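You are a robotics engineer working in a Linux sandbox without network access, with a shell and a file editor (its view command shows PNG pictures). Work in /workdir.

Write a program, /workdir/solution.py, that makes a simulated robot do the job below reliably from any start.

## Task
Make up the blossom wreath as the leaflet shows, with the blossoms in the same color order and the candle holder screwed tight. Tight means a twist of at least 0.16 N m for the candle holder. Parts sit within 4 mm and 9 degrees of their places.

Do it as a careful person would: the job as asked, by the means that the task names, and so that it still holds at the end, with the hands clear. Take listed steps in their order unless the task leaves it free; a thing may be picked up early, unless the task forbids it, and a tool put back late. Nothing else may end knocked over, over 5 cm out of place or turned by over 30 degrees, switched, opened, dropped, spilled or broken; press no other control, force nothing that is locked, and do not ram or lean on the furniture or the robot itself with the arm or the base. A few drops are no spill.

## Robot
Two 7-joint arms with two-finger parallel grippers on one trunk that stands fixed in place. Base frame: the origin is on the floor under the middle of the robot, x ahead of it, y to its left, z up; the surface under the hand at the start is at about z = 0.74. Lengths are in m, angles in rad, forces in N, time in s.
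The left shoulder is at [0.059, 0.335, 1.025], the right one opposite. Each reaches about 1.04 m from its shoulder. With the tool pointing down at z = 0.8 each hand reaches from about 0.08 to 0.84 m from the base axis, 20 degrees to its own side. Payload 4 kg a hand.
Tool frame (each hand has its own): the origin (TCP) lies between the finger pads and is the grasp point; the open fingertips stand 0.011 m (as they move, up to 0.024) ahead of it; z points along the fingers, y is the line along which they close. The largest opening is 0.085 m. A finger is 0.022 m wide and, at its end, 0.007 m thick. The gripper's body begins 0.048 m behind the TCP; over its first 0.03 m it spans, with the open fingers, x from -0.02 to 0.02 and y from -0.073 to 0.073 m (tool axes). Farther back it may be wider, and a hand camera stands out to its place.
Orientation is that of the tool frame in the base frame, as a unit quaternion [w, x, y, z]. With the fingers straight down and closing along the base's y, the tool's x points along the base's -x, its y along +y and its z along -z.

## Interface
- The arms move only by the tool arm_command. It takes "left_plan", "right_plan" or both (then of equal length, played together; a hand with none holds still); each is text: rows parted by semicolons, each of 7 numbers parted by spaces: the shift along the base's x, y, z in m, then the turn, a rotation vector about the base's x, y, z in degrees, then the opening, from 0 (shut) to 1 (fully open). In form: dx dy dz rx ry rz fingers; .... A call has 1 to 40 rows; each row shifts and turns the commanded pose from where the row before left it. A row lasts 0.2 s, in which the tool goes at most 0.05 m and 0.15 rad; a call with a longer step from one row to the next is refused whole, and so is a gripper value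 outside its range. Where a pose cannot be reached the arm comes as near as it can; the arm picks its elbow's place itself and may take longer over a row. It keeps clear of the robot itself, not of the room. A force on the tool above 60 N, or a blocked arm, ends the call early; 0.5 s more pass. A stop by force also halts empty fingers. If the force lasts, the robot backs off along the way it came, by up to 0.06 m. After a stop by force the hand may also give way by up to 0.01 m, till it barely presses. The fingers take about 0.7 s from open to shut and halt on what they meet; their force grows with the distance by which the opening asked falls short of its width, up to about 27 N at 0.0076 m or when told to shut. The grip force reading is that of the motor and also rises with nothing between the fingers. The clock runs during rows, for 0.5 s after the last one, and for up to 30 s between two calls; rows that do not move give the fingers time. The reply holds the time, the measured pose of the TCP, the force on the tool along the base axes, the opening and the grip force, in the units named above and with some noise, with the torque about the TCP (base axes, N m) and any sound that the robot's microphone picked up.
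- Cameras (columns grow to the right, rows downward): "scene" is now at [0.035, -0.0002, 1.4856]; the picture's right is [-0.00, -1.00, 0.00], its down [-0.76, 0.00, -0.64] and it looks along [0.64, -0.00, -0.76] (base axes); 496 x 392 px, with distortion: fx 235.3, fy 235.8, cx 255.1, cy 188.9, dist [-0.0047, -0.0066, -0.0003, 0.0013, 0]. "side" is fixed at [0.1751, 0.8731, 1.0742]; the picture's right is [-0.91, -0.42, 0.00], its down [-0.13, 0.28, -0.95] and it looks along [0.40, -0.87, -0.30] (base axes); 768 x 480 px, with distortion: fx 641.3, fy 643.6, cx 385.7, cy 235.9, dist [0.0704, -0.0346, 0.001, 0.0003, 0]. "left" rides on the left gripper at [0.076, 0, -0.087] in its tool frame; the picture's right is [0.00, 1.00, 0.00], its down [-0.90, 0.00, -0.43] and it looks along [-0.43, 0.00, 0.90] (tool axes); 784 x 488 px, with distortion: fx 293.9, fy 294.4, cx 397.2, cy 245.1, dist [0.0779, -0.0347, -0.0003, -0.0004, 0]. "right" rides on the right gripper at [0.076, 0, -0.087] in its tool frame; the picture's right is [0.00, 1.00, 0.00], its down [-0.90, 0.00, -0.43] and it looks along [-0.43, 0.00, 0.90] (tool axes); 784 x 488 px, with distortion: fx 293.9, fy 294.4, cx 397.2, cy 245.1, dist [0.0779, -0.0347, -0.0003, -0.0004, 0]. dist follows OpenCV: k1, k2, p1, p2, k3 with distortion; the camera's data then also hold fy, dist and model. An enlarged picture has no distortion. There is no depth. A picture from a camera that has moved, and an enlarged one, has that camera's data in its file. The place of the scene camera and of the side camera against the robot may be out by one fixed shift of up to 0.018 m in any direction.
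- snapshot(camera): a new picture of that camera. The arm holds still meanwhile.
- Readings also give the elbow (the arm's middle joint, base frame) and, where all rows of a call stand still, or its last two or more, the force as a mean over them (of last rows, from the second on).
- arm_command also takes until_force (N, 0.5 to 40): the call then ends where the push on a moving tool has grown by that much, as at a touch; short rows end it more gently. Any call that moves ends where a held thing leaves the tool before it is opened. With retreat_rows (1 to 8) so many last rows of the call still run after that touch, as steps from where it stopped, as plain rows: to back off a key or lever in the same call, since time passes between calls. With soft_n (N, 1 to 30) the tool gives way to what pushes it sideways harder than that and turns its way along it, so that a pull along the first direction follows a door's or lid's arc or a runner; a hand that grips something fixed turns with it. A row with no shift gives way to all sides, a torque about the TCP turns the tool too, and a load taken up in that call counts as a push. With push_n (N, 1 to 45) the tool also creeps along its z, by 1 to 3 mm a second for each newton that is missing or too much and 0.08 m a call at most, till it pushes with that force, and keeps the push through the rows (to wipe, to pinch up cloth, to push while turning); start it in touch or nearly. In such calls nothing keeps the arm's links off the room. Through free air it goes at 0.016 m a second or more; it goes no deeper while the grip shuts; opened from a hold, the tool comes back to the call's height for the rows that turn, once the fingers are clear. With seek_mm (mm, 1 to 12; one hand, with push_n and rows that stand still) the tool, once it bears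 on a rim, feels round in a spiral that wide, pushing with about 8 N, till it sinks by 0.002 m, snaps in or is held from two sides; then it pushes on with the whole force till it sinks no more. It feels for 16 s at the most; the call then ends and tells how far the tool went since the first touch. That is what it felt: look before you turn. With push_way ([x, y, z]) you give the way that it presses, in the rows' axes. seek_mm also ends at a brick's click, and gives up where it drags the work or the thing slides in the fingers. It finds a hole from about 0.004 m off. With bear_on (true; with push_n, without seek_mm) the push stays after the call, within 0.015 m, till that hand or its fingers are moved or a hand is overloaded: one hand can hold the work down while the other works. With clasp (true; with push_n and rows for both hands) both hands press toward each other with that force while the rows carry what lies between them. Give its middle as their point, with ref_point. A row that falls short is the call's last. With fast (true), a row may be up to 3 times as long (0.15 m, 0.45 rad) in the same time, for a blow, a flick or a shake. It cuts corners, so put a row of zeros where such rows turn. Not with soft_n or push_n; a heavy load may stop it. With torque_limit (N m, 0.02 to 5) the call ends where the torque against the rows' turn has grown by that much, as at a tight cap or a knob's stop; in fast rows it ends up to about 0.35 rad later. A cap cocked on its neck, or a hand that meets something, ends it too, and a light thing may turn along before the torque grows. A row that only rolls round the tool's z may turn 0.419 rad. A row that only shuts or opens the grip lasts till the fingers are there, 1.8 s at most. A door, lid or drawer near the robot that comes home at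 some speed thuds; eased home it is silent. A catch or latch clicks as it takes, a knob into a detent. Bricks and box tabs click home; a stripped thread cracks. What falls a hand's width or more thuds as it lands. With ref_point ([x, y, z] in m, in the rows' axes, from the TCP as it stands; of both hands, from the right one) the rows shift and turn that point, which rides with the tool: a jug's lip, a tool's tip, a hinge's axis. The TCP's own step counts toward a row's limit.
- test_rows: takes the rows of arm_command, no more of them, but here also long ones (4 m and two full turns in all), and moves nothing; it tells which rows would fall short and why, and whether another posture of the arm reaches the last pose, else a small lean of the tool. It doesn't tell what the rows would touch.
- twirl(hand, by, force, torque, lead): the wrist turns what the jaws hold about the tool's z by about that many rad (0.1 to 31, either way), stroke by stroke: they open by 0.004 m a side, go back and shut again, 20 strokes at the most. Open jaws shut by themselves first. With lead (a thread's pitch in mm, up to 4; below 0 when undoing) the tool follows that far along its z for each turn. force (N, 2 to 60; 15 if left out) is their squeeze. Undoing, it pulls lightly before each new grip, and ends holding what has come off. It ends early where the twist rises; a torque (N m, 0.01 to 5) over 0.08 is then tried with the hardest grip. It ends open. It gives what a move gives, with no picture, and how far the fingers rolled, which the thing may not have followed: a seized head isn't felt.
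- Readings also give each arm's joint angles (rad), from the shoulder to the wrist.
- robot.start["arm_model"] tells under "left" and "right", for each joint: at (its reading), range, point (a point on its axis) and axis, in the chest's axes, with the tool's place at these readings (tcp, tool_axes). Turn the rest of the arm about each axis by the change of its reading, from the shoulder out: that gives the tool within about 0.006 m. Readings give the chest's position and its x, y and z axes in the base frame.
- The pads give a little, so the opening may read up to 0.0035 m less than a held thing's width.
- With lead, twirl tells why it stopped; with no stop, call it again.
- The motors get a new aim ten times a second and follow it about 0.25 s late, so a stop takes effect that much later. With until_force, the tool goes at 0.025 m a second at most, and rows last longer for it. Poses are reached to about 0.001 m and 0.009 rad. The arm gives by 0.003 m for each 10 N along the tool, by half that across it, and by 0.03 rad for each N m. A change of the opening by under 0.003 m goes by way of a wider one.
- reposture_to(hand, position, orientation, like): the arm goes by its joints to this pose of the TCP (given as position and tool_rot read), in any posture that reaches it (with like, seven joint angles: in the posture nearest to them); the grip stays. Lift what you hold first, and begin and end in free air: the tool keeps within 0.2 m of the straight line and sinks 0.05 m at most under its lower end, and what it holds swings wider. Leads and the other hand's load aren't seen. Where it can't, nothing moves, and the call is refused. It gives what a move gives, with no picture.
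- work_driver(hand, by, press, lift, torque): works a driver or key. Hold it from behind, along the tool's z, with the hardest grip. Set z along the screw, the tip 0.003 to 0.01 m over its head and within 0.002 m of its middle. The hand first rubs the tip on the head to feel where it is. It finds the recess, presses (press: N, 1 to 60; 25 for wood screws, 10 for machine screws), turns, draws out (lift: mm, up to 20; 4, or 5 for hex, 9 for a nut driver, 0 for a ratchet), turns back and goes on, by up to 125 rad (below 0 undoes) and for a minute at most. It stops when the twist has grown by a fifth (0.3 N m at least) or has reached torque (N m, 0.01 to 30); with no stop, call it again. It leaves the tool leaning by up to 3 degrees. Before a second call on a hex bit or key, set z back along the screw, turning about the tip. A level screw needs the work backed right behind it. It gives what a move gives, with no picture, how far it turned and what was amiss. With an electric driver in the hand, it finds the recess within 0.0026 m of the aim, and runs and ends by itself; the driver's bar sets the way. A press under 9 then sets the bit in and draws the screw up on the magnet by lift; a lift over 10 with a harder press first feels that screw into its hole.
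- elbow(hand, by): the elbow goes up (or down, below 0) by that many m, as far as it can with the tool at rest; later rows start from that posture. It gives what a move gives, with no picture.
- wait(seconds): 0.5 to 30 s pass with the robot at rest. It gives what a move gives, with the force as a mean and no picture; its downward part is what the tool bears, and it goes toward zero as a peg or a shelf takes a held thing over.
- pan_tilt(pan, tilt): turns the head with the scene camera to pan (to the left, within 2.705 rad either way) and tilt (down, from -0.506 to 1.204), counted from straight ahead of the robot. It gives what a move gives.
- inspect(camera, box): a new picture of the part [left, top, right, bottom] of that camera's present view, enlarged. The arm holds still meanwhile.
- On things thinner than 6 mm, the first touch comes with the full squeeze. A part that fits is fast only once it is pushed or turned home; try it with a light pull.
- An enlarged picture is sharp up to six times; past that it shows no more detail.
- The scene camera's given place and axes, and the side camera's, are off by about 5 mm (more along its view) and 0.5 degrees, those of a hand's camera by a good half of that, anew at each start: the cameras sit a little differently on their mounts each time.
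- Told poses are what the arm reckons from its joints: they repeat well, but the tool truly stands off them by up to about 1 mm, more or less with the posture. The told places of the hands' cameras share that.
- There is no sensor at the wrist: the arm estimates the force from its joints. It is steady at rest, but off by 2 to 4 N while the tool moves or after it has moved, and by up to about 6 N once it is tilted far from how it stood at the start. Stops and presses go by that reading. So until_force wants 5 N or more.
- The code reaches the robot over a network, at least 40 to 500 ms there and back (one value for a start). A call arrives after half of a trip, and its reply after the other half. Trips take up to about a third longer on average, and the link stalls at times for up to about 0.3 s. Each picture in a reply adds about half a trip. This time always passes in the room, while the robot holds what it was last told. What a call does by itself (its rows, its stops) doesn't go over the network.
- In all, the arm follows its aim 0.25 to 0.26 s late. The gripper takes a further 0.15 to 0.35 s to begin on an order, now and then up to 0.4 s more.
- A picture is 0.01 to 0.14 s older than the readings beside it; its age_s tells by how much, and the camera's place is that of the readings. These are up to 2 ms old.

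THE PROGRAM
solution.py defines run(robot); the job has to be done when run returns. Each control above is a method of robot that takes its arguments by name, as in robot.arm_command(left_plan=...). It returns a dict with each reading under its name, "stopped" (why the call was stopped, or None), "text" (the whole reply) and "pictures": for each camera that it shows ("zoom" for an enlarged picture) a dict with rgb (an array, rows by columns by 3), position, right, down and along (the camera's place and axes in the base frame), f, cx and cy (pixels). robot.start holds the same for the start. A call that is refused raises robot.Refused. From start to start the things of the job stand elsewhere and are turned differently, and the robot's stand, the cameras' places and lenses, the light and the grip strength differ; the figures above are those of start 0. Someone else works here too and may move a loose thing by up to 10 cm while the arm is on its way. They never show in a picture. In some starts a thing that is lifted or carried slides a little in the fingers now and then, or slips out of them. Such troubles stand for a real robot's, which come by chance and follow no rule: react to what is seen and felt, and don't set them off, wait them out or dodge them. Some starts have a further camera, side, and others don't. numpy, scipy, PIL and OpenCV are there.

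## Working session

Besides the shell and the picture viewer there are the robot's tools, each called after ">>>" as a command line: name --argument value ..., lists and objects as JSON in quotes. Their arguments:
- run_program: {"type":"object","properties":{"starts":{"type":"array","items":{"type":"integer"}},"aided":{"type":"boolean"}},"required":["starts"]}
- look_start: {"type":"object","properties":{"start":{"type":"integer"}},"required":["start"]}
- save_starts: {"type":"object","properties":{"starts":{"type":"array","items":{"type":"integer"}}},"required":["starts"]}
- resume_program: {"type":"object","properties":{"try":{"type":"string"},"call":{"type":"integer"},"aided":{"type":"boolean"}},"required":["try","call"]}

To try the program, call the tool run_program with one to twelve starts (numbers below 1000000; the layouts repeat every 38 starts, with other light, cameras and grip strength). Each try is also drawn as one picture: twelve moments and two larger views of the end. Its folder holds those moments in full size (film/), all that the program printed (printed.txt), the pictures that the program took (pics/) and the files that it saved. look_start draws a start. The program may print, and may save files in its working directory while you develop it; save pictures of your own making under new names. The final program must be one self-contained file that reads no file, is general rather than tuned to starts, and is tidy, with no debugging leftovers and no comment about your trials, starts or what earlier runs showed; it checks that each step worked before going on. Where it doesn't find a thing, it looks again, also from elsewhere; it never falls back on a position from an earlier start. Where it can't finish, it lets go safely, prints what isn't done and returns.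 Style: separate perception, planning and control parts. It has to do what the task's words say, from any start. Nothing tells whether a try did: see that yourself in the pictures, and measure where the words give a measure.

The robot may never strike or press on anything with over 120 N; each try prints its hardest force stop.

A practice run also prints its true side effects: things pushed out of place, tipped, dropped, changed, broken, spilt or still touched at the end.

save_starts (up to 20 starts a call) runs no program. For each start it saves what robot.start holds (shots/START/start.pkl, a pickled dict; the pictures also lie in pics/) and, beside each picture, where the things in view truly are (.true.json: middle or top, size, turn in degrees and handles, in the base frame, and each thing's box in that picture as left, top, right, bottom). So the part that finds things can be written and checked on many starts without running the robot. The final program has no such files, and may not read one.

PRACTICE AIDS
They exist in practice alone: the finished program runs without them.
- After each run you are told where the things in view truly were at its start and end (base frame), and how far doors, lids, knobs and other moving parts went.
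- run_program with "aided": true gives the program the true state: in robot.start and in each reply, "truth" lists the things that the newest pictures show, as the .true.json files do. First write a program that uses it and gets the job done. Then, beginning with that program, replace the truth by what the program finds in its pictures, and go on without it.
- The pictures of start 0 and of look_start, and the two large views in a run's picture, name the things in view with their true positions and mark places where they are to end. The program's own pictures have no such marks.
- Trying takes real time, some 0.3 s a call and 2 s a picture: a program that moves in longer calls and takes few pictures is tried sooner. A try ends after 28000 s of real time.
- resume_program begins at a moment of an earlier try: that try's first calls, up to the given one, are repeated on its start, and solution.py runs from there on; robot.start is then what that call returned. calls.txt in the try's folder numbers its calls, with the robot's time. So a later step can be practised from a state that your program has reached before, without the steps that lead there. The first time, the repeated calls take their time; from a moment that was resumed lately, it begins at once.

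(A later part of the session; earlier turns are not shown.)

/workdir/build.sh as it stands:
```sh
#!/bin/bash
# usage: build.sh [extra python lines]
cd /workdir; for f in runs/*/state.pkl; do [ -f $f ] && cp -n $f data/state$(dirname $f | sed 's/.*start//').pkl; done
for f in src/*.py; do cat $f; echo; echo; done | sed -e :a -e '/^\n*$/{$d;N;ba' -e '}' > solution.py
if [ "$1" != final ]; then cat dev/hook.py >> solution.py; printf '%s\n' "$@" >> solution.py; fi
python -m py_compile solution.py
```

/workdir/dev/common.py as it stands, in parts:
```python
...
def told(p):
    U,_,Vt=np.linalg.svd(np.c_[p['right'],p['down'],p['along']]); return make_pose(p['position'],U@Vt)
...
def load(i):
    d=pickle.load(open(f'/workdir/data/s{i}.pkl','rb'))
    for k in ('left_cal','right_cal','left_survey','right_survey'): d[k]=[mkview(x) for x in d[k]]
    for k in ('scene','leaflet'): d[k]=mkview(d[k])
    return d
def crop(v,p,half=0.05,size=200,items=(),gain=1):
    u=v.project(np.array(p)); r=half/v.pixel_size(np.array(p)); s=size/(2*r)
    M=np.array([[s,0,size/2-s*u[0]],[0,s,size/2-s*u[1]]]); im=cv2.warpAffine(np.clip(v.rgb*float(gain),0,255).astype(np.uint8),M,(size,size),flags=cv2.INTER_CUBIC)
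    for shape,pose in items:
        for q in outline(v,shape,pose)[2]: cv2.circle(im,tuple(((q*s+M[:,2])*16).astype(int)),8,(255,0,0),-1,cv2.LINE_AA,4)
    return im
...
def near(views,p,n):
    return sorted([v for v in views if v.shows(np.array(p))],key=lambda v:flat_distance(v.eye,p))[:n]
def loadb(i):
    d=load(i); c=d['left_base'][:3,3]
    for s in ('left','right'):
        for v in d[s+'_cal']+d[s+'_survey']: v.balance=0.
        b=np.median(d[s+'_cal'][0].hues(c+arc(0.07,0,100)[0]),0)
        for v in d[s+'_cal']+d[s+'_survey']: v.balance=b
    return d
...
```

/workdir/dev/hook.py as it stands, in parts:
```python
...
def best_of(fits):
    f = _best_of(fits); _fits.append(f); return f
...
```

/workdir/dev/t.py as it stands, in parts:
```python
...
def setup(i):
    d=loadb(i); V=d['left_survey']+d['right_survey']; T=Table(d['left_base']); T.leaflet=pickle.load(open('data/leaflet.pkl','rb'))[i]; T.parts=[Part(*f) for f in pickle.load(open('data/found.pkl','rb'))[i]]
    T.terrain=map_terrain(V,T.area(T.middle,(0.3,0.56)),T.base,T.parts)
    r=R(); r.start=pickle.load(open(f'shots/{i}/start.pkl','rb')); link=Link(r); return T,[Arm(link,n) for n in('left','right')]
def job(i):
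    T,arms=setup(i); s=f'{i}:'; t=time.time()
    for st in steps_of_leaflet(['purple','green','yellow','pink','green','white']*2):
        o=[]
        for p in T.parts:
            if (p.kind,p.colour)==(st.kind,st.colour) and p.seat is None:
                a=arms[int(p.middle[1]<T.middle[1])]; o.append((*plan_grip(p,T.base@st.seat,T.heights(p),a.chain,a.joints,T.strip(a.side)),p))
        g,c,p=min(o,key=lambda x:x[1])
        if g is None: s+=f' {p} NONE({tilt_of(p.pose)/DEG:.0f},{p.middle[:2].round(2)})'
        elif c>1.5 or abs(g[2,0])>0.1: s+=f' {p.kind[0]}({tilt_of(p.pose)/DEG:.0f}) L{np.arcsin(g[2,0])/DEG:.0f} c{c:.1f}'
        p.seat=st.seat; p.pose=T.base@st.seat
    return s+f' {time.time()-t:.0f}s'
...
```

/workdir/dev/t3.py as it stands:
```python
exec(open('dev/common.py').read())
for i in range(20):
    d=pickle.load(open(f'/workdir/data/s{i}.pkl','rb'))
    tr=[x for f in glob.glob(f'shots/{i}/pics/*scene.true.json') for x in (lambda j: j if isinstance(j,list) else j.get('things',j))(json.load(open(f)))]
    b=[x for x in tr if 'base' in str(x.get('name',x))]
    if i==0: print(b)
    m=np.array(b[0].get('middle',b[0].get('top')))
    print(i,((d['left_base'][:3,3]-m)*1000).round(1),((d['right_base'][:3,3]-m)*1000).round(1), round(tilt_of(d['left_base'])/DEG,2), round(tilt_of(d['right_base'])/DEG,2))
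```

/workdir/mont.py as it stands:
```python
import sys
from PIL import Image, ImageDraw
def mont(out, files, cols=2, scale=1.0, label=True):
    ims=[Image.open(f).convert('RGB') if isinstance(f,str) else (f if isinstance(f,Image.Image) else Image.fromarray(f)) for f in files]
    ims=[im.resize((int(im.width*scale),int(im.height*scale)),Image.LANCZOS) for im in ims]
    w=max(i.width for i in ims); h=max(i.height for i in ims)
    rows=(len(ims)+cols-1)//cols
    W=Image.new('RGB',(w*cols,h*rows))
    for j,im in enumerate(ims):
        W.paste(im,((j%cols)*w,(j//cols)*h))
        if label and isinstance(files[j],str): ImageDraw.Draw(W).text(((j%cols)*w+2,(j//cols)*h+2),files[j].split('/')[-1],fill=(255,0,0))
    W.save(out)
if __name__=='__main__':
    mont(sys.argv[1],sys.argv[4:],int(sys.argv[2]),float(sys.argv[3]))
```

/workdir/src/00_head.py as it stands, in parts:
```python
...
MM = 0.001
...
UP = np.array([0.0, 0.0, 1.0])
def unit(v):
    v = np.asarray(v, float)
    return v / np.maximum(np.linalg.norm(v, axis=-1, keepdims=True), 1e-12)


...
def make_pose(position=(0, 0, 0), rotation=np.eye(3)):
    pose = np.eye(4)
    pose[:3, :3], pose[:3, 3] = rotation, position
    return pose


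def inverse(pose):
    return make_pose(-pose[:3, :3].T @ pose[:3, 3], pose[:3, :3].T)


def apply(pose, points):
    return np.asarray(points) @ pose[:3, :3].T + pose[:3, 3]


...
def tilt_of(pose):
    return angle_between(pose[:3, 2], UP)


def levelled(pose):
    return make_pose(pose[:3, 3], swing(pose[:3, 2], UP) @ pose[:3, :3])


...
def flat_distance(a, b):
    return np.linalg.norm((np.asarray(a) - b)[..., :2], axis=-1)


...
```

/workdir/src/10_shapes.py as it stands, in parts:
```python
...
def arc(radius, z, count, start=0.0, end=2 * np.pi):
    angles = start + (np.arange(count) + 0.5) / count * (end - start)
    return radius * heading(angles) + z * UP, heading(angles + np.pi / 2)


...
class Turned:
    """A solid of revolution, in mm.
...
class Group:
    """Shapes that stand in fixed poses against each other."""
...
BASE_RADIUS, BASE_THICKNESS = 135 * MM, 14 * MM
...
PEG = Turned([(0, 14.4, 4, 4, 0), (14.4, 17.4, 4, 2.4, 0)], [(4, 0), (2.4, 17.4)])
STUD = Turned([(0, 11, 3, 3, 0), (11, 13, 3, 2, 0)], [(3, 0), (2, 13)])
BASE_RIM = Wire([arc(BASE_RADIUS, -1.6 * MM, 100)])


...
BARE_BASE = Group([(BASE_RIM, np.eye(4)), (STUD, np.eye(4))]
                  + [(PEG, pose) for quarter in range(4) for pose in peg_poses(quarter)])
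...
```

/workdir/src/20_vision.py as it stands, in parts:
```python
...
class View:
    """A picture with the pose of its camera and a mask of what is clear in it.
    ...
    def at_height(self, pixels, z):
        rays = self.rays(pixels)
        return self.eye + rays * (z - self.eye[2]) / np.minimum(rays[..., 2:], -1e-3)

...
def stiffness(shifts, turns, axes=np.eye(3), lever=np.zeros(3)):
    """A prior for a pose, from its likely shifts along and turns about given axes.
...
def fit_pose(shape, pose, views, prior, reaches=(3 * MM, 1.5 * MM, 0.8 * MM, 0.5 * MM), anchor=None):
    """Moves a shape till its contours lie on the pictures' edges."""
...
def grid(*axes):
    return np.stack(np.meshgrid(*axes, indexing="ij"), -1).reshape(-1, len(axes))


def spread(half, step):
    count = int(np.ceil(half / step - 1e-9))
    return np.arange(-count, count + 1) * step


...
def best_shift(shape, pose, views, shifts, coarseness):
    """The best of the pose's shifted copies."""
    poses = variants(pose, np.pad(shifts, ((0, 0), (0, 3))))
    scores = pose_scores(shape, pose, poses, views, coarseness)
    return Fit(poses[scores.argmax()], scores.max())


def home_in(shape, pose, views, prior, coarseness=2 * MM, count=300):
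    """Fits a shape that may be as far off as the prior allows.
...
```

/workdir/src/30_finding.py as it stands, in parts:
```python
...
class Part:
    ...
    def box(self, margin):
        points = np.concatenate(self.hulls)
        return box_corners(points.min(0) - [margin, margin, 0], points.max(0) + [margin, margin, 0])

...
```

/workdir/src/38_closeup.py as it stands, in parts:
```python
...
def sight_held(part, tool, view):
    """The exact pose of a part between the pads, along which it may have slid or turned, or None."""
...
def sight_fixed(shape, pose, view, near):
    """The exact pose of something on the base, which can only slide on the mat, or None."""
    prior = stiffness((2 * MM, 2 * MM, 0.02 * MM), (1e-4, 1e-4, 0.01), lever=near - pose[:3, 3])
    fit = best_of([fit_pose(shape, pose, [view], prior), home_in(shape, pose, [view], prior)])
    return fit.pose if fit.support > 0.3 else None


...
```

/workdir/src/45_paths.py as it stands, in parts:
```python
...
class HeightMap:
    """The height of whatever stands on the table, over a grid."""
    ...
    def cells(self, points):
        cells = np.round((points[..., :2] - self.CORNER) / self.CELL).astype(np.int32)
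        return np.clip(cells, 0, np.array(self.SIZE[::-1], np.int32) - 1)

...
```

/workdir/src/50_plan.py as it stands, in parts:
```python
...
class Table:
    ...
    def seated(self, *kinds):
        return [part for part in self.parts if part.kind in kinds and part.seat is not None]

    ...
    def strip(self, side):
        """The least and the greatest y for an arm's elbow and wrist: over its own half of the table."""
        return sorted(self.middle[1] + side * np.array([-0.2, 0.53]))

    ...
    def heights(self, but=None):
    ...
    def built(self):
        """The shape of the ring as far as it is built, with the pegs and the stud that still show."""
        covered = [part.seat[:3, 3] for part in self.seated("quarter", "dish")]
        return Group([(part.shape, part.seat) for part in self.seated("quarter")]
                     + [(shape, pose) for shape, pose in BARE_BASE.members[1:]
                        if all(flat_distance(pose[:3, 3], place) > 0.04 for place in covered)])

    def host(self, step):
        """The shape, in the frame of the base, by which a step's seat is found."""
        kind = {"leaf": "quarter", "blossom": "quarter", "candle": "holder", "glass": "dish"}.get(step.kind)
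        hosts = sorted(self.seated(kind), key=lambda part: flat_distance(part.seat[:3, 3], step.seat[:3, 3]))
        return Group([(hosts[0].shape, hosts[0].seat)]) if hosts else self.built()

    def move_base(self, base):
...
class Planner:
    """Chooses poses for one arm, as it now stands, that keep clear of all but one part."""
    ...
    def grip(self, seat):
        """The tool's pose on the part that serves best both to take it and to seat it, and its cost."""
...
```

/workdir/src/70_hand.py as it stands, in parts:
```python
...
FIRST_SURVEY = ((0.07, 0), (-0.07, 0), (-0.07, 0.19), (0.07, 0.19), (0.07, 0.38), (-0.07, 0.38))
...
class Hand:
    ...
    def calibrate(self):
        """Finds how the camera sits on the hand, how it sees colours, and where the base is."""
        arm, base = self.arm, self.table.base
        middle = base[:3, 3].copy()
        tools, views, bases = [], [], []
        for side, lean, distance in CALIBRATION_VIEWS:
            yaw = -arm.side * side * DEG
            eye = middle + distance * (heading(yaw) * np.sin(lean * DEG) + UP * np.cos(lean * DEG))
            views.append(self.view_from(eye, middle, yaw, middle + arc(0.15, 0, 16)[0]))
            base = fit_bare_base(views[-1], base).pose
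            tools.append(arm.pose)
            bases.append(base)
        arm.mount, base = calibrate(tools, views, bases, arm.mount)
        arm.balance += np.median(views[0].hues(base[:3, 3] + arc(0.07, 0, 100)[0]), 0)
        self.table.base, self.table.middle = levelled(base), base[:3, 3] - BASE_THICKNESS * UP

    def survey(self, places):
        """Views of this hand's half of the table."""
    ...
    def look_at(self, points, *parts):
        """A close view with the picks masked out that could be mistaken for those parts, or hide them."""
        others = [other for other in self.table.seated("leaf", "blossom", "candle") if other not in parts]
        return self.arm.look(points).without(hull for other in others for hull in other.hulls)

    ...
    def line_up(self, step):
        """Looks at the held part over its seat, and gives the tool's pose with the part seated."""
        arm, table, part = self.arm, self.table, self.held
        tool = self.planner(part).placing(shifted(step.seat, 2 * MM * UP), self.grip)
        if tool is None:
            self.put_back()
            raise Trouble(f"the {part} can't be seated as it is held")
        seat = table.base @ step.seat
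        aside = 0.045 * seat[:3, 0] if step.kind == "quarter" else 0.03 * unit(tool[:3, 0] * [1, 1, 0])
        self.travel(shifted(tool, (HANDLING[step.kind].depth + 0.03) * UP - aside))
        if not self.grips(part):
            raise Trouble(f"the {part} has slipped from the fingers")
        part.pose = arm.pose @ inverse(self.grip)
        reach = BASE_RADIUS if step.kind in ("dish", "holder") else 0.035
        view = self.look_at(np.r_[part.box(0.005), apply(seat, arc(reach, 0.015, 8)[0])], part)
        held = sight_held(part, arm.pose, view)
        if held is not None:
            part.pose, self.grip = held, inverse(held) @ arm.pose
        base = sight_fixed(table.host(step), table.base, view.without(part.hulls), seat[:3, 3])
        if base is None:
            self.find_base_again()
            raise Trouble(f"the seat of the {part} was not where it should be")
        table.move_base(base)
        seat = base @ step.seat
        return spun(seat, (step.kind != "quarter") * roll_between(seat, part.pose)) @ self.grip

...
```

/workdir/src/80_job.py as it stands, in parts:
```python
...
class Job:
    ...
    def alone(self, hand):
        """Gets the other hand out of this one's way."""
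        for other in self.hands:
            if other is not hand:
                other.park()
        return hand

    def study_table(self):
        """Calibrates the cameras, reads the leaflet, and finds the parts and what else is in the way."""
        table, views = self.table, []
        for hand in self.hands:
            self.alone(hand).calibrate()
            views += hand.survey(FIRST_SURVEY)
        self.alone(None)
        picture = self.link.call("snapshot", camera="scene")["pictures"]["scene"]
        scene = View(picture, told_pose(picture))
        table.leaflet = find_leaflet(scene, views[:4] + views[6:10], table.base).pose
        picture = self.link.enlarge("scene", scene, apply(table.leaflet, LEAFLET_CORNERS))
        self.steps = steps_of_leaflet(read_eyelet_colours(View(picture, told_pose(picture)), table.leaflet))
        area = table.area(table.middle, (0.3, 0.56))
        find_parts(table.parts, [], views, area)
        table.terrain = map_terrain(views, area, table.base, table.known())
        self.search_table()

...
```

```bash
cd /workdir && sed -i "s/m=np.array(b\[0\].get('middle',b\[0\].get('top')))/m=np.r_[b[0]['centre'][:2],0.762]/" dev/t3.py && python dev/t3.py; cut -c1-200 runs/019_start6/log.txt | grep -E "sight_lying" | tail -34 | cut -c15-
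```

```text
[{'name': 'wreath base', 'centre': [0.554, 0.056, 0.764], 'size': [0.27, 0.27, 0.032], 'yaw': -90.0, 'tilt': 0, 'foot_top_z': [0.748, 0.779], 'box': [205, 184, 276, 246]}]
0 [ 0.1  0.5 -0.1] [ 0.7 -0.   0.1] 0.08 0.06
1 [0.6 0.6 0.9] [-0.5  0.3  0.8] 0.12 0.07
2 [-0.  -0.  -0.5] [ 0.6  0.4 -0.4] 0.05 0.05
3 [ 0.4  0.1 -0.1] [ 0.   0.3 -0.2] 0.04 0.01
4 [ 0.1  0.  -0.3] [-0.1  1.1 -0.1] 0.05 0.09
5 [-0.5  0.7 -0.1] [-0.2 -0.3  1.1] 0.13 0.04
6 [-0.2  0.1  0.1] [ 0.2 -0.2  0.6] 0.03 0.05
7 [0.2 0.  0.3] [-0.9  0.3  0.3] 0.04 0.13
8 [-0.1  0.6 -1. ] [0.  0.1 0.2] 0.16 0.07
9 [-0.  -0.  -0.3] [ 0.3  0.7 -0.1] 0.05 0.02
10 [-0.9 -0.4  0.2] [ 0.1 -0.1  0.2] 0.12 0.05
11 [-0.   0.7  1.1] [0.3 0.6 0.6] 0.08 0.1
12 [ 0.7  0.2 -0.6] [-0.1 -0.7  0.9] 0.08 0.1
13 [ 0.3 -0.6 -0.3] [-0.3  1.5 -0.7] 0.02 0.01
14 [-0.  -0.1 -0.5] [-0.6  0.1 -0.1] 0.03 0.07
15 [0.4 1.2 0.1] [0.4 0.2 0.1] 0.08 0.07
16 [ 0.3 -0.3  1.6] [-0.1 -0.2  0.5] 0.06 0.05
17 [ 0.1 -0.   0.3] [-0.1 -0.1  0. ] 0.04 0.05
18 [-0.1  0.4  0.3] [ 1.2  0.9 -1.4] 0.11 0.07
19 [0.3 0.  0.4] [-0.8  0.2  1. ] 0.06 0.08
 #101 green quarter sup 0.85 d[ 1.1  0.1 -0.8 -0.2 -0.4  0. ] tilt 0.4 at [395.1  33.9 762.7]  0.1s
 #103 brass dish sup 0.57 d[ 0.   0.9  0.2  0.5 -1.  -0. ] tilt 1.2 at [322.1 137.8 749. ]  0.2s
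 #115 brass dish sup 0.54 d[-0.2 -0.8 -1.2 -1.8  0.5  0. ] tilt 1.9 at [475.3 -46.9 762.4]  0.1s
 #117 brass holder sup 0.56 d[-0.1  0.9 -1.2 -0.4  0.4 -0.3] tilt 55.9 at [282.3  27.7 748.8]  0.1s
 #129 brass holder sup 0.80 d[-1.4 -0.8  1.8 -0.4  0.4  0. ] tilt 0.6 at [474.3 -47.6 768.1]  0.2s
 #142 brass holder sup 0.52 d[-1.7  0.4 -2.3  1.2 -1.4  0. ] tilt 1.2 at [472.6 -47.1 765.8]  0.4s
 #145 green leaf sup 0.61 d[ 0.1 -0.2 -0.1 -0.7  0.7 -0.1] tilt 1.5 at [ 569.5 -255.4  750.8]  0.1s
 #157 green leaf sup 0.57 d[-0.2 -0.  -0.3  0.4  1.1  0.6] tilt 1.2 at [551.8  34.1 765.2]  0.2s
 #159 green leaf sup 0.63 d[-0.5 -0.3 -0.2 -0.2  0.4 -0.1] tilt 0.7 at [ 409.7 -254.5  751.6]  0.2s
 #171 green leaf sup 0.60 d[-0.6  0.8 -0.1  0.4  0.8  0.2] tilt 0.9 at [391.   31.6 765.5]  0.2s
 #173 green leaf sup 0.72 d[ 0.2 -0.2 -0.   0.1  0.3 -0.2] tilt 37.5 at [ 585.7 -354.3  750.2]  0.2s
 #185 green leaf sup 0.65 d[ 0.8  0.8  0.2 -0.1 -0.4 -0.2] tilt 0.4 at [ 395.2 -129.3  765.8]  0.2s
 #187 green leaf sup 0.52 d[ 0.5 -1.1 -0.1 -0.   0.1  0.2] tilt 0.7 at [ 331.  -340.5  752.4]  0.2s
 #199 green leaf sup 0.50 d[ 1.3  0.5  0.3 -0.4 -0.8  0.1] tilt 0.9 at [ 556.8 -126.4  765.8]  0.2s
 #201 white blossom sup 0.74 d[ 0.5 -0.1 -0.2  0.4 -0.8  0.2] tilt 0.9 at [ 410.4 -424.7  751.3]  0.2s
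 #213 white blossom sup 0.76 d[-0.3  0.3 -0.1  0.2  0.5  0.5] tilt 0.5 at [362.7 -20.5 765.4]  0.2s
 #215 white blossom sup 0.73 d[ 0.4 -0.2 -0.3  0.6 -0.2 -0.1] tilt 0.5 at [ 314.1 -452.7  749.2]  0.2s
 #227 white blossom sup 0.79 d[ 0.1 -0.8 -0.3 -0.3  0.2 -0.4] tilt 0.3 at [583.8 -75.8 765.2]  0.2s
 #229 pink blossom sup 0.70 d[-0.6 -0.3 -0.4  1.1  1.1 -0.3] tilt 0.8 at [ 469.9 -518.2  741.3]  0.2s
 #241 pink blossom sup 0.81 d[-0.3 -0.4 -0.4  0.4  0.4  0.1] tilt 0.6 at [441.5  60.8 765.1]  0.3s
 #243 pink blossom sup 0.70 d[-0.1 -0.4 -1.9  0.3 -0.7 -0.4] tilt 51.6 at [ 322.5 -242.2  750. ]  0.2s
 #255 pink blossom sup 0.83 d[-0.5  0.4 -0.3 -0.2  0.2  0.2] tilt 0.3 at [ 504.6 -157.1  765.2]  0.2s
 #257 yellow blossom sup 0.76 d[ 0.3  0.2 -0.5  0.5  0.3  0.1] tilt 0.4 at [ 490.2 -255.   751.1]  0.2s
 #269 yellow blossom sup 0.74 d[ 0.3  0.8 -0.4  0.2  0.  -0.1] tilt 0.2 at [500.5  63.1 765.1]  0.2s
 #271 yellow blossom sup 0.74 d[-0.7 -0.9 -1.9  0.4 -0.5 -0.1] tilt 1.1 at [ 291.5 -160.7  749.3]  0.2s
 #283 yellow blossom sup 0.78 d[-0.4  1.3 -0.   0.9  0.2 -0.2] tilt 0.9 at [ 445.  -157.4  765.5]  0.2s
 #285 purple blossom sup 0.74 d[ 0.4  0.5  0.3  0.8 -0.1 -0. ] tilt 1.1 at [ 490.5 -424.4  751.5]  0.2s
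 #297 purple blossom sup 0.79 d[ 0.5  0.3  0.   0.6  0.4 -0.4] tilt 0.7 at [582.8 -15.7 765.5]  0.2s
 #299 purple blossom sup 0.77 d[ 0.  -0.8 -2.1 -0.8  0.3 -0.3] tilt 0.3 at [ 595.8 -504.3  740.6]  0.2s
 #311 purple blossom sup 0.75 d[ 0.1  0.1 -0.7 -0.2 -0.7 -0. ] tilt 0.7 at [363.5 -79.4 764.8]  0.2s
 #314 white candle sup 0.67 d[ 0.4  0.2 -0.4 -0.2 -0.2 -0. ] tilt 0.2 at [492.2 137.3 748.4]  0.2s
 #326 white candle sup 0.66 d[ 0.6  0.3  1.6 -0.   0.1 -0. ] tilt 0.1 at [472.7 -47.3 783. ]  0.2s
 #328 clear glass sup 0.59 d[ 0.3  0.1 -0.4  0.  -0.1  0. ] tilt 0.1 at [577.1 137.2 748.6]  0.1s
 #341 clear glass sup 0.55 d[-0.3  0.  -0.4  0.1 -0.1 -0. ] tilt 0.2 at [472.  -47.5 765.9]  0.1s
```

```bash
cd /workdir && python - <<'E'
import re
def sub(f,a,b):
    s=open(f).read(); assert s.count(a)==1,(f,a,s.count(a)); open(f,'w').write(s.replace(a,b))
sub('dev/t.py',"o.append((*plan_grip(p,T.base@st.seat,T.heights(p),a.chain,a.joints,T.strip(a.side)),p))","o.append((*Planner(T,a.chain,a.joints,a.side,p).grip(st.seat),p))")
E
cat > dev/edit.py <<'E'
def sub(f,a,b):
    f='/workdir/src/'+[x for x in __import__('os').listdir('/workdir/src') if x.startswith(f)][0] if len(f)==2 else f
    s=open(f).read(); assert s.count(a)==1,(f,a,s.count(a)); open(f,'w').write(s.replace(a,b))
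E
timeout 550 python dev/t.py
cat > dev/t3.py <<'E'
exec(open('dev/common.py').read())
p=json.load(open('runs/020_start4/pics/156_zoom.json')); p['rgb']=cv2.imread('runs/020_start4/pics/156_zoom.png')[...,::-1]
v=View(p,told(p)); c=v.at_height(np.array([399.,248.]),0.775)-0.013*UP
ims=[]
for rims,b in (([(3,0),(2,13)],0),([(3,11),(2,13)],3),([(3,12),(2,13)],3),([(2,13)],3)):
    S=Turned([(b,rims[0][1] if 5<rims[0][1]<13 else 11,3,3,0),(rims[0][1] if 5<rims[0][1]<13 else 11,13,3,2,0)],rims,spacing=0.8)
    o=[]
    for d in ((0,0),(1.5,0),(-1.5,1),(0,-2),(2,2),(-3,0)):
        pose=make_pose(c+np.r_[d,0]*MM); prior = stiffness((2 * MM, 2 * MM, 0.02 * MM), (1e-4, 1e-4, 0.01))
        f=best_of([fit_pose(S, pose, [v], prior), home_in(S, pose, [v], prior)]); o.append((*((f.pose[:2,3]-c[:2])/MM).round(2).tolist(),round(float(f.support),2)))
    print(rims,o); ims.append(crop(v,c+0.008*UP,0.008,300,[(S,f.pose)],1.5))
mont('v/a.png',ims,4)
E
python dev/t3.py
```

```text
0: l(1) L10 c1.1 l(49) L45 c2.2 b(64) L55 c4.3 b(1) L10 c1.1 b(0) L10 c1.1 16s
1: q(0) L10 c2.8 b(53) L45 c2.3 18s
2: l(0) L-10 c1.5 b(52) L26 c1.6 11s
3: q(1) L-18 c5.3 d(9) L10 c1.3 h(1) L-10 c1.6 l(1) L-18 c2.3 b(0) L-18 c2.3 b(5) L-18 c2.4 22s
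4: l(0) L-10 c1.6 9s
5: q(0) L0 c1.6 q(0) L0 c1.8 b(0) L-10 c1.6 b(1) L10 c1.5 b(0) L-10 c1.9 c(1) L-10 c1.7 12s
6: q(0) L0 c1.5 h(56) L45 c2.5 l(38) L18 c1.2 l(1) L10 c1.3 b(52) L-10 c1.4 15s
7: l(1) L10 c1.1 b(0) L10 c1.0 12s
8: l(11) L-18 c2.9 b(42) L35 c2.1 b(1) L-10 c1.6 14s
9: d(12) L10 c1.4 8s
10: q(0) L0 c1.7 q(0) L0 c1.6 l(50) L35 c2.1 b(0) L10 c1.4 12s
11: l(1) L18 c1.8 l(1) L-10 c1.1 b(1) L10 c1.1 b(1) L10 c1.1 b(1) L10 c1.1 b(6) L10 c1.1 c(1) L10 c1.4 16s
12: d(10) L-10 c1.5 l(0) L18 c1.7 b(2) L10 c1.1 b(0) L10 c1.0 b(1) L10 c1.1 b(1) L10 c1.1 10s
13: q(0) L18 c3.8 d(1) L-18 c2.3 l(1) L-18 c2.2 b(1) L-18 c3.0 b(0) L10 c1.2 b(1) L10 c1.4 purple blossom NONE(52,[ 0.59 -0.33]) 17s
14: q(0) L-18 c4.1 d(1) L-10 c1.6 h(56) L55 c2.7 l(0) L-18 c3.0 b(0) L-18 c2.1 b(0) L-18 c2.4 19s
15: l(0) L10 c1.0 b(0) L10 c1.0 7s
16: q(0) L10 c3.0 l(0) L-10 c1.5 b(1) L10 c1.6 c(1) L10 c1.4 8s
17: q(0) L10 c2.5 b(1) L-18 c2.8 b(0) L-18 c2.6 12s
18: q(0) L18 c4.5 l(1) L-18 c2.1 b(0) L10 c1.1 b(0) L-26 c3.2 b(1) L10 c1.6 18s
19: q(0) L0 c1.7 l(36) L10 c1.0 b(0) L10 c1.3 10s
[(3, 0), (2, 13)] [(0.13, -0.02, 0.75), (0.13, -0.02, 0.75), (-0.26, 0.42, 0.71), (0.32, -1.05, 0.35), (-0.26, 0.42, 0.71), (-0.26, 0.43, 0.7)]
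[(3, 11), (2, 13)] [(0.1, 0.02, 0.78), (0.11, 0.02, 0.77), (0.1, 0.02, 0.78), (1.5, -1.88, 0.36), (0.11, 0.02, 0.77), (2.69, -2.8, 0.34)]
[(3, 12), (2, 13)] [(0.21, -0.12, 0.76), (0.21, -0.12, 0.75), (0.2, -0.11, 0.75), (1.09, -1.22, 0.38), (0.17, -0.06, 0.68), (2.73, -2.85, 0.33)]
[(2, 13)] [(0.15, -0.03, 0.83), (0.15, -0.03, 0.83), (0.14, -0.02, 0.83), (-0.15, -1.47, 0.37), (0.14, -0.01, 0.77), (2.87, -2.59, 0.33)]
```

View /workdir/v/a.png

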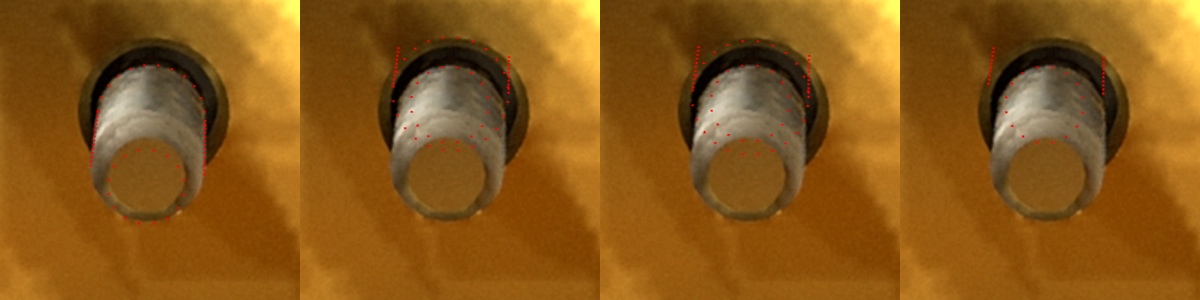

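```bash
cd /workdir && cat > dev/t3.py <<'E'
exec(open('dev/t.py').read().split("def job")[0])
T,arms=setup(13); d=loadb(13)
p=[p for p in T.parts if p.colour=='purple' and tilt_of(p.pose)>0.5][0]; print(p.pose)
ims=[crop(v,p.middle+[0.03,0,0],0.11,400,[(p.shape,p.pose)],1.3) for v in near(d['right_survey'],p.middle,3)]
H=T.heights(p)._grown[0]; c=HeightMap.cells(T.heights(),p.middle); h=H[c[1]-50:c[1]+50,c[0]-50:c[0]+50]
ims.append(cv2.resize(cv2.applyColorMap(np.clip((h.T[::-1,::-1]-0.74)*2500,0,255).astype(np.uint8),cv2.COLORMAP_JET)[...,::-1],(400,400),interpolation=0))
ims.append(crop(d['scene'],p.middle,0.2,400)); 
mont('v/a.png',ims,3)
for i in range(20):
    tr={x['name']:x for f in glob.glob(f'shots/{i}/pics/*.true.json') for x in (lambda j: j if isinstance(j,list) else j.get('things',j))(json.load(open(f)))}
    print(i,[(n,x['centre'],x['size']) for n,x in tr.items() if not any(k in n for k in ('wreath','blossom','leaf','lamp','candle','glass','quarter','mat'))])
E
python dev/t3.py
```

```text
[[ 0.6057 -0.1681  0.7777  0.5673]
 [ 0.1214  0.9855  0.1185 -0.3367]
 [-0.7864  0.0226  0.6174  0.7406]
 [ 0.      0.      0.      1.    ]]
0 []
1 []
2 []
3 []
4 []
5 []
6 []
7 []
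8 []
9 []
10 []
11 []
12 []
13 []
14 []
15 []
16 []
17 []
18 []
19 []
```

View /workdir/v/a.png

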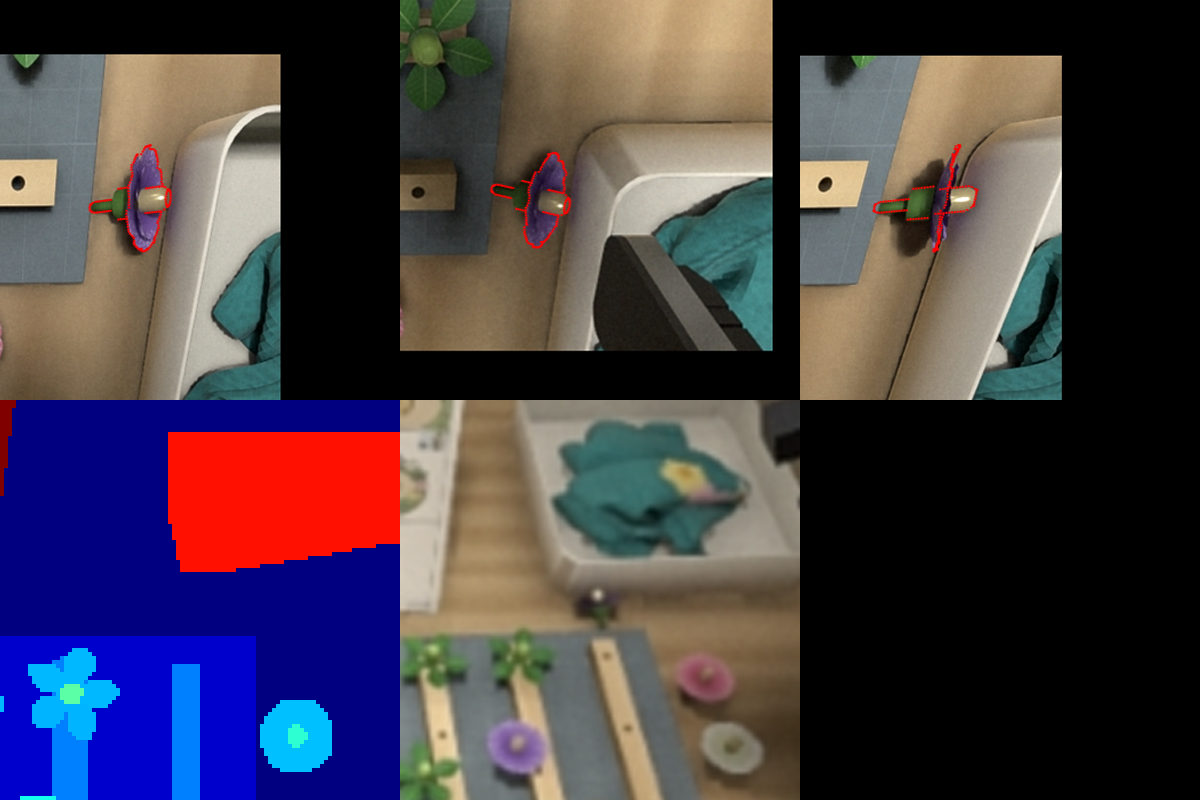

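```bash
cd /workdir && python - <<'E'
exec(open('dev/edit.py').read())
sub('10','''STUD = Turned([(0, 11, 3, 3, 0), (11, 13, 3, 2, 0)], [(3, 0), (2, 13)])
''','''STUD = Turned([(0, 11, 3, 3, 0), (11, 13, 3, 2, 0)], [(3, 0), (2, 13)])
STUD_END = Turned([(3, 11, 3, 3, 0), (11, 13, 3, 2, 0)], [(3, 11), (2, 13)], spacing=0.8)
''')
sub('38','''    fit = best_of([fit_pose(shape, pose, [view], prior), home_in(shape, pose, [view], prior)])
    return fit.pose if fit.support > 0.3 else None
''','''    moved = best_shift(shape, pose, [view], grid(*[spread(6 * MM, 0.4 * MM)] * 2, [0]), 0.3 * MM).pose
    fit = best_of([fit_pose(shape, moved, [view], prior, (0.8 * MM, 0.5 * MM)), home_in(shape, pose, [view], prior)])
    return fit.pose if fit.support > 0.4 else None
''')
sub('50','''        kind = {"leaf": "quarter", "blossom": "quarter", "candle": "holder", "glass": "dish"}.get(step.kind)
        hosts = sorted(self.seated(kind), key=lambda part: flat_distance(part.seat[:3, 3], step.seat[:3, 3]))
        return Group([(hosts[0].shape, hosts[0].seat)]) if hosts else self.built()
''','''        def distance(pose):
            return flat_distance(pose[:3, 3], step.seat[:3, 3])

        if step.kind in ("dish", "holder"):
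            return STUD_END
        if step.kind == "quarter":
            return Group([(shape, pose) for shape, pose in BARE_BASE.members if distance(pose) < 0.04])
        hosts = self.seated({"candle": "holder", "glass": "dish"}.get(step.kind, "quarter"))
        host = min(hosts, key=lambda part: distance(part.seat))
        return Group([(host.shape, host.seat)])
''')
sub('70','''        aside = 0.045 * seat[:3, 0] if step.kind == "quarter" else 0.03 * unit(tool[:3, 0] * [1, 1, 0])
''','''        aside = 0.045 * (seat[:3, 0] if step.kind == "quarter" else unit(tool[:3, 0] * [1, 1, 0]))
''')
sub('70','''        reach = BASE_RADIUS if step.kind in ("dish", "holder") else 0.035
        view = self.look_at(np.r_[part.box(0.005), apply(seat, arc(reach, 0.015, 8)[0])], part)
        held = sight_held(part, arm.pose, view)
        if held is not None:
            part.pose, self.grip = held, inverse(held) @ arm.pose
''','''        held = sight_held(part, arm.pose, self.look_at(part.box(0.015), part))
        if held is not None:
            part.pose, self.grip = held, inverse(held) @ arm.pose
        view = self.look_at(apply(seat, arc(0.04 if step.kind in ("dish", "holder") else 0.06, 0.015, 8)[0]), part)
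''')
sub('70','''        self.table.base, self.table.middle = levelled(base), base[:3, 3] - BASE_THICKNESS * UP
''','''        self.table.base, self.table.middle = levelled(base), base[:3, 3] - BASE_THICKNESS * UP
        return base[2, 3]
''')
sub('70','''how it sees colours, and where the base is."""''','''how it sees colours, and where the base is.

        Tells the height at which this camera sees the base.
        """''')
sub('80','''        table, views = self.table, []
        for hand in self.hands:
            self.alone(hand).calibrate()
            views += hand.survey(FIRST_SURVEY)
''','''        table, views, levels = self.table, [], []
        for hand in self.hands:
            levels.append(self.alone(hand).calibrate())
            views += hand.survey(FIRST_SURVEY)
        table.base[2, 3] = np.mean(levels)
        for hand, level in zip(self.hands, levels):
            hand.arm.mount[2, 3] += level - table.base[2, 3]
''')
E
rm -f data/state*.pkl runs/*/state.pkl; ./build.sh "CACHE=False"
```

```text
(no output)
```

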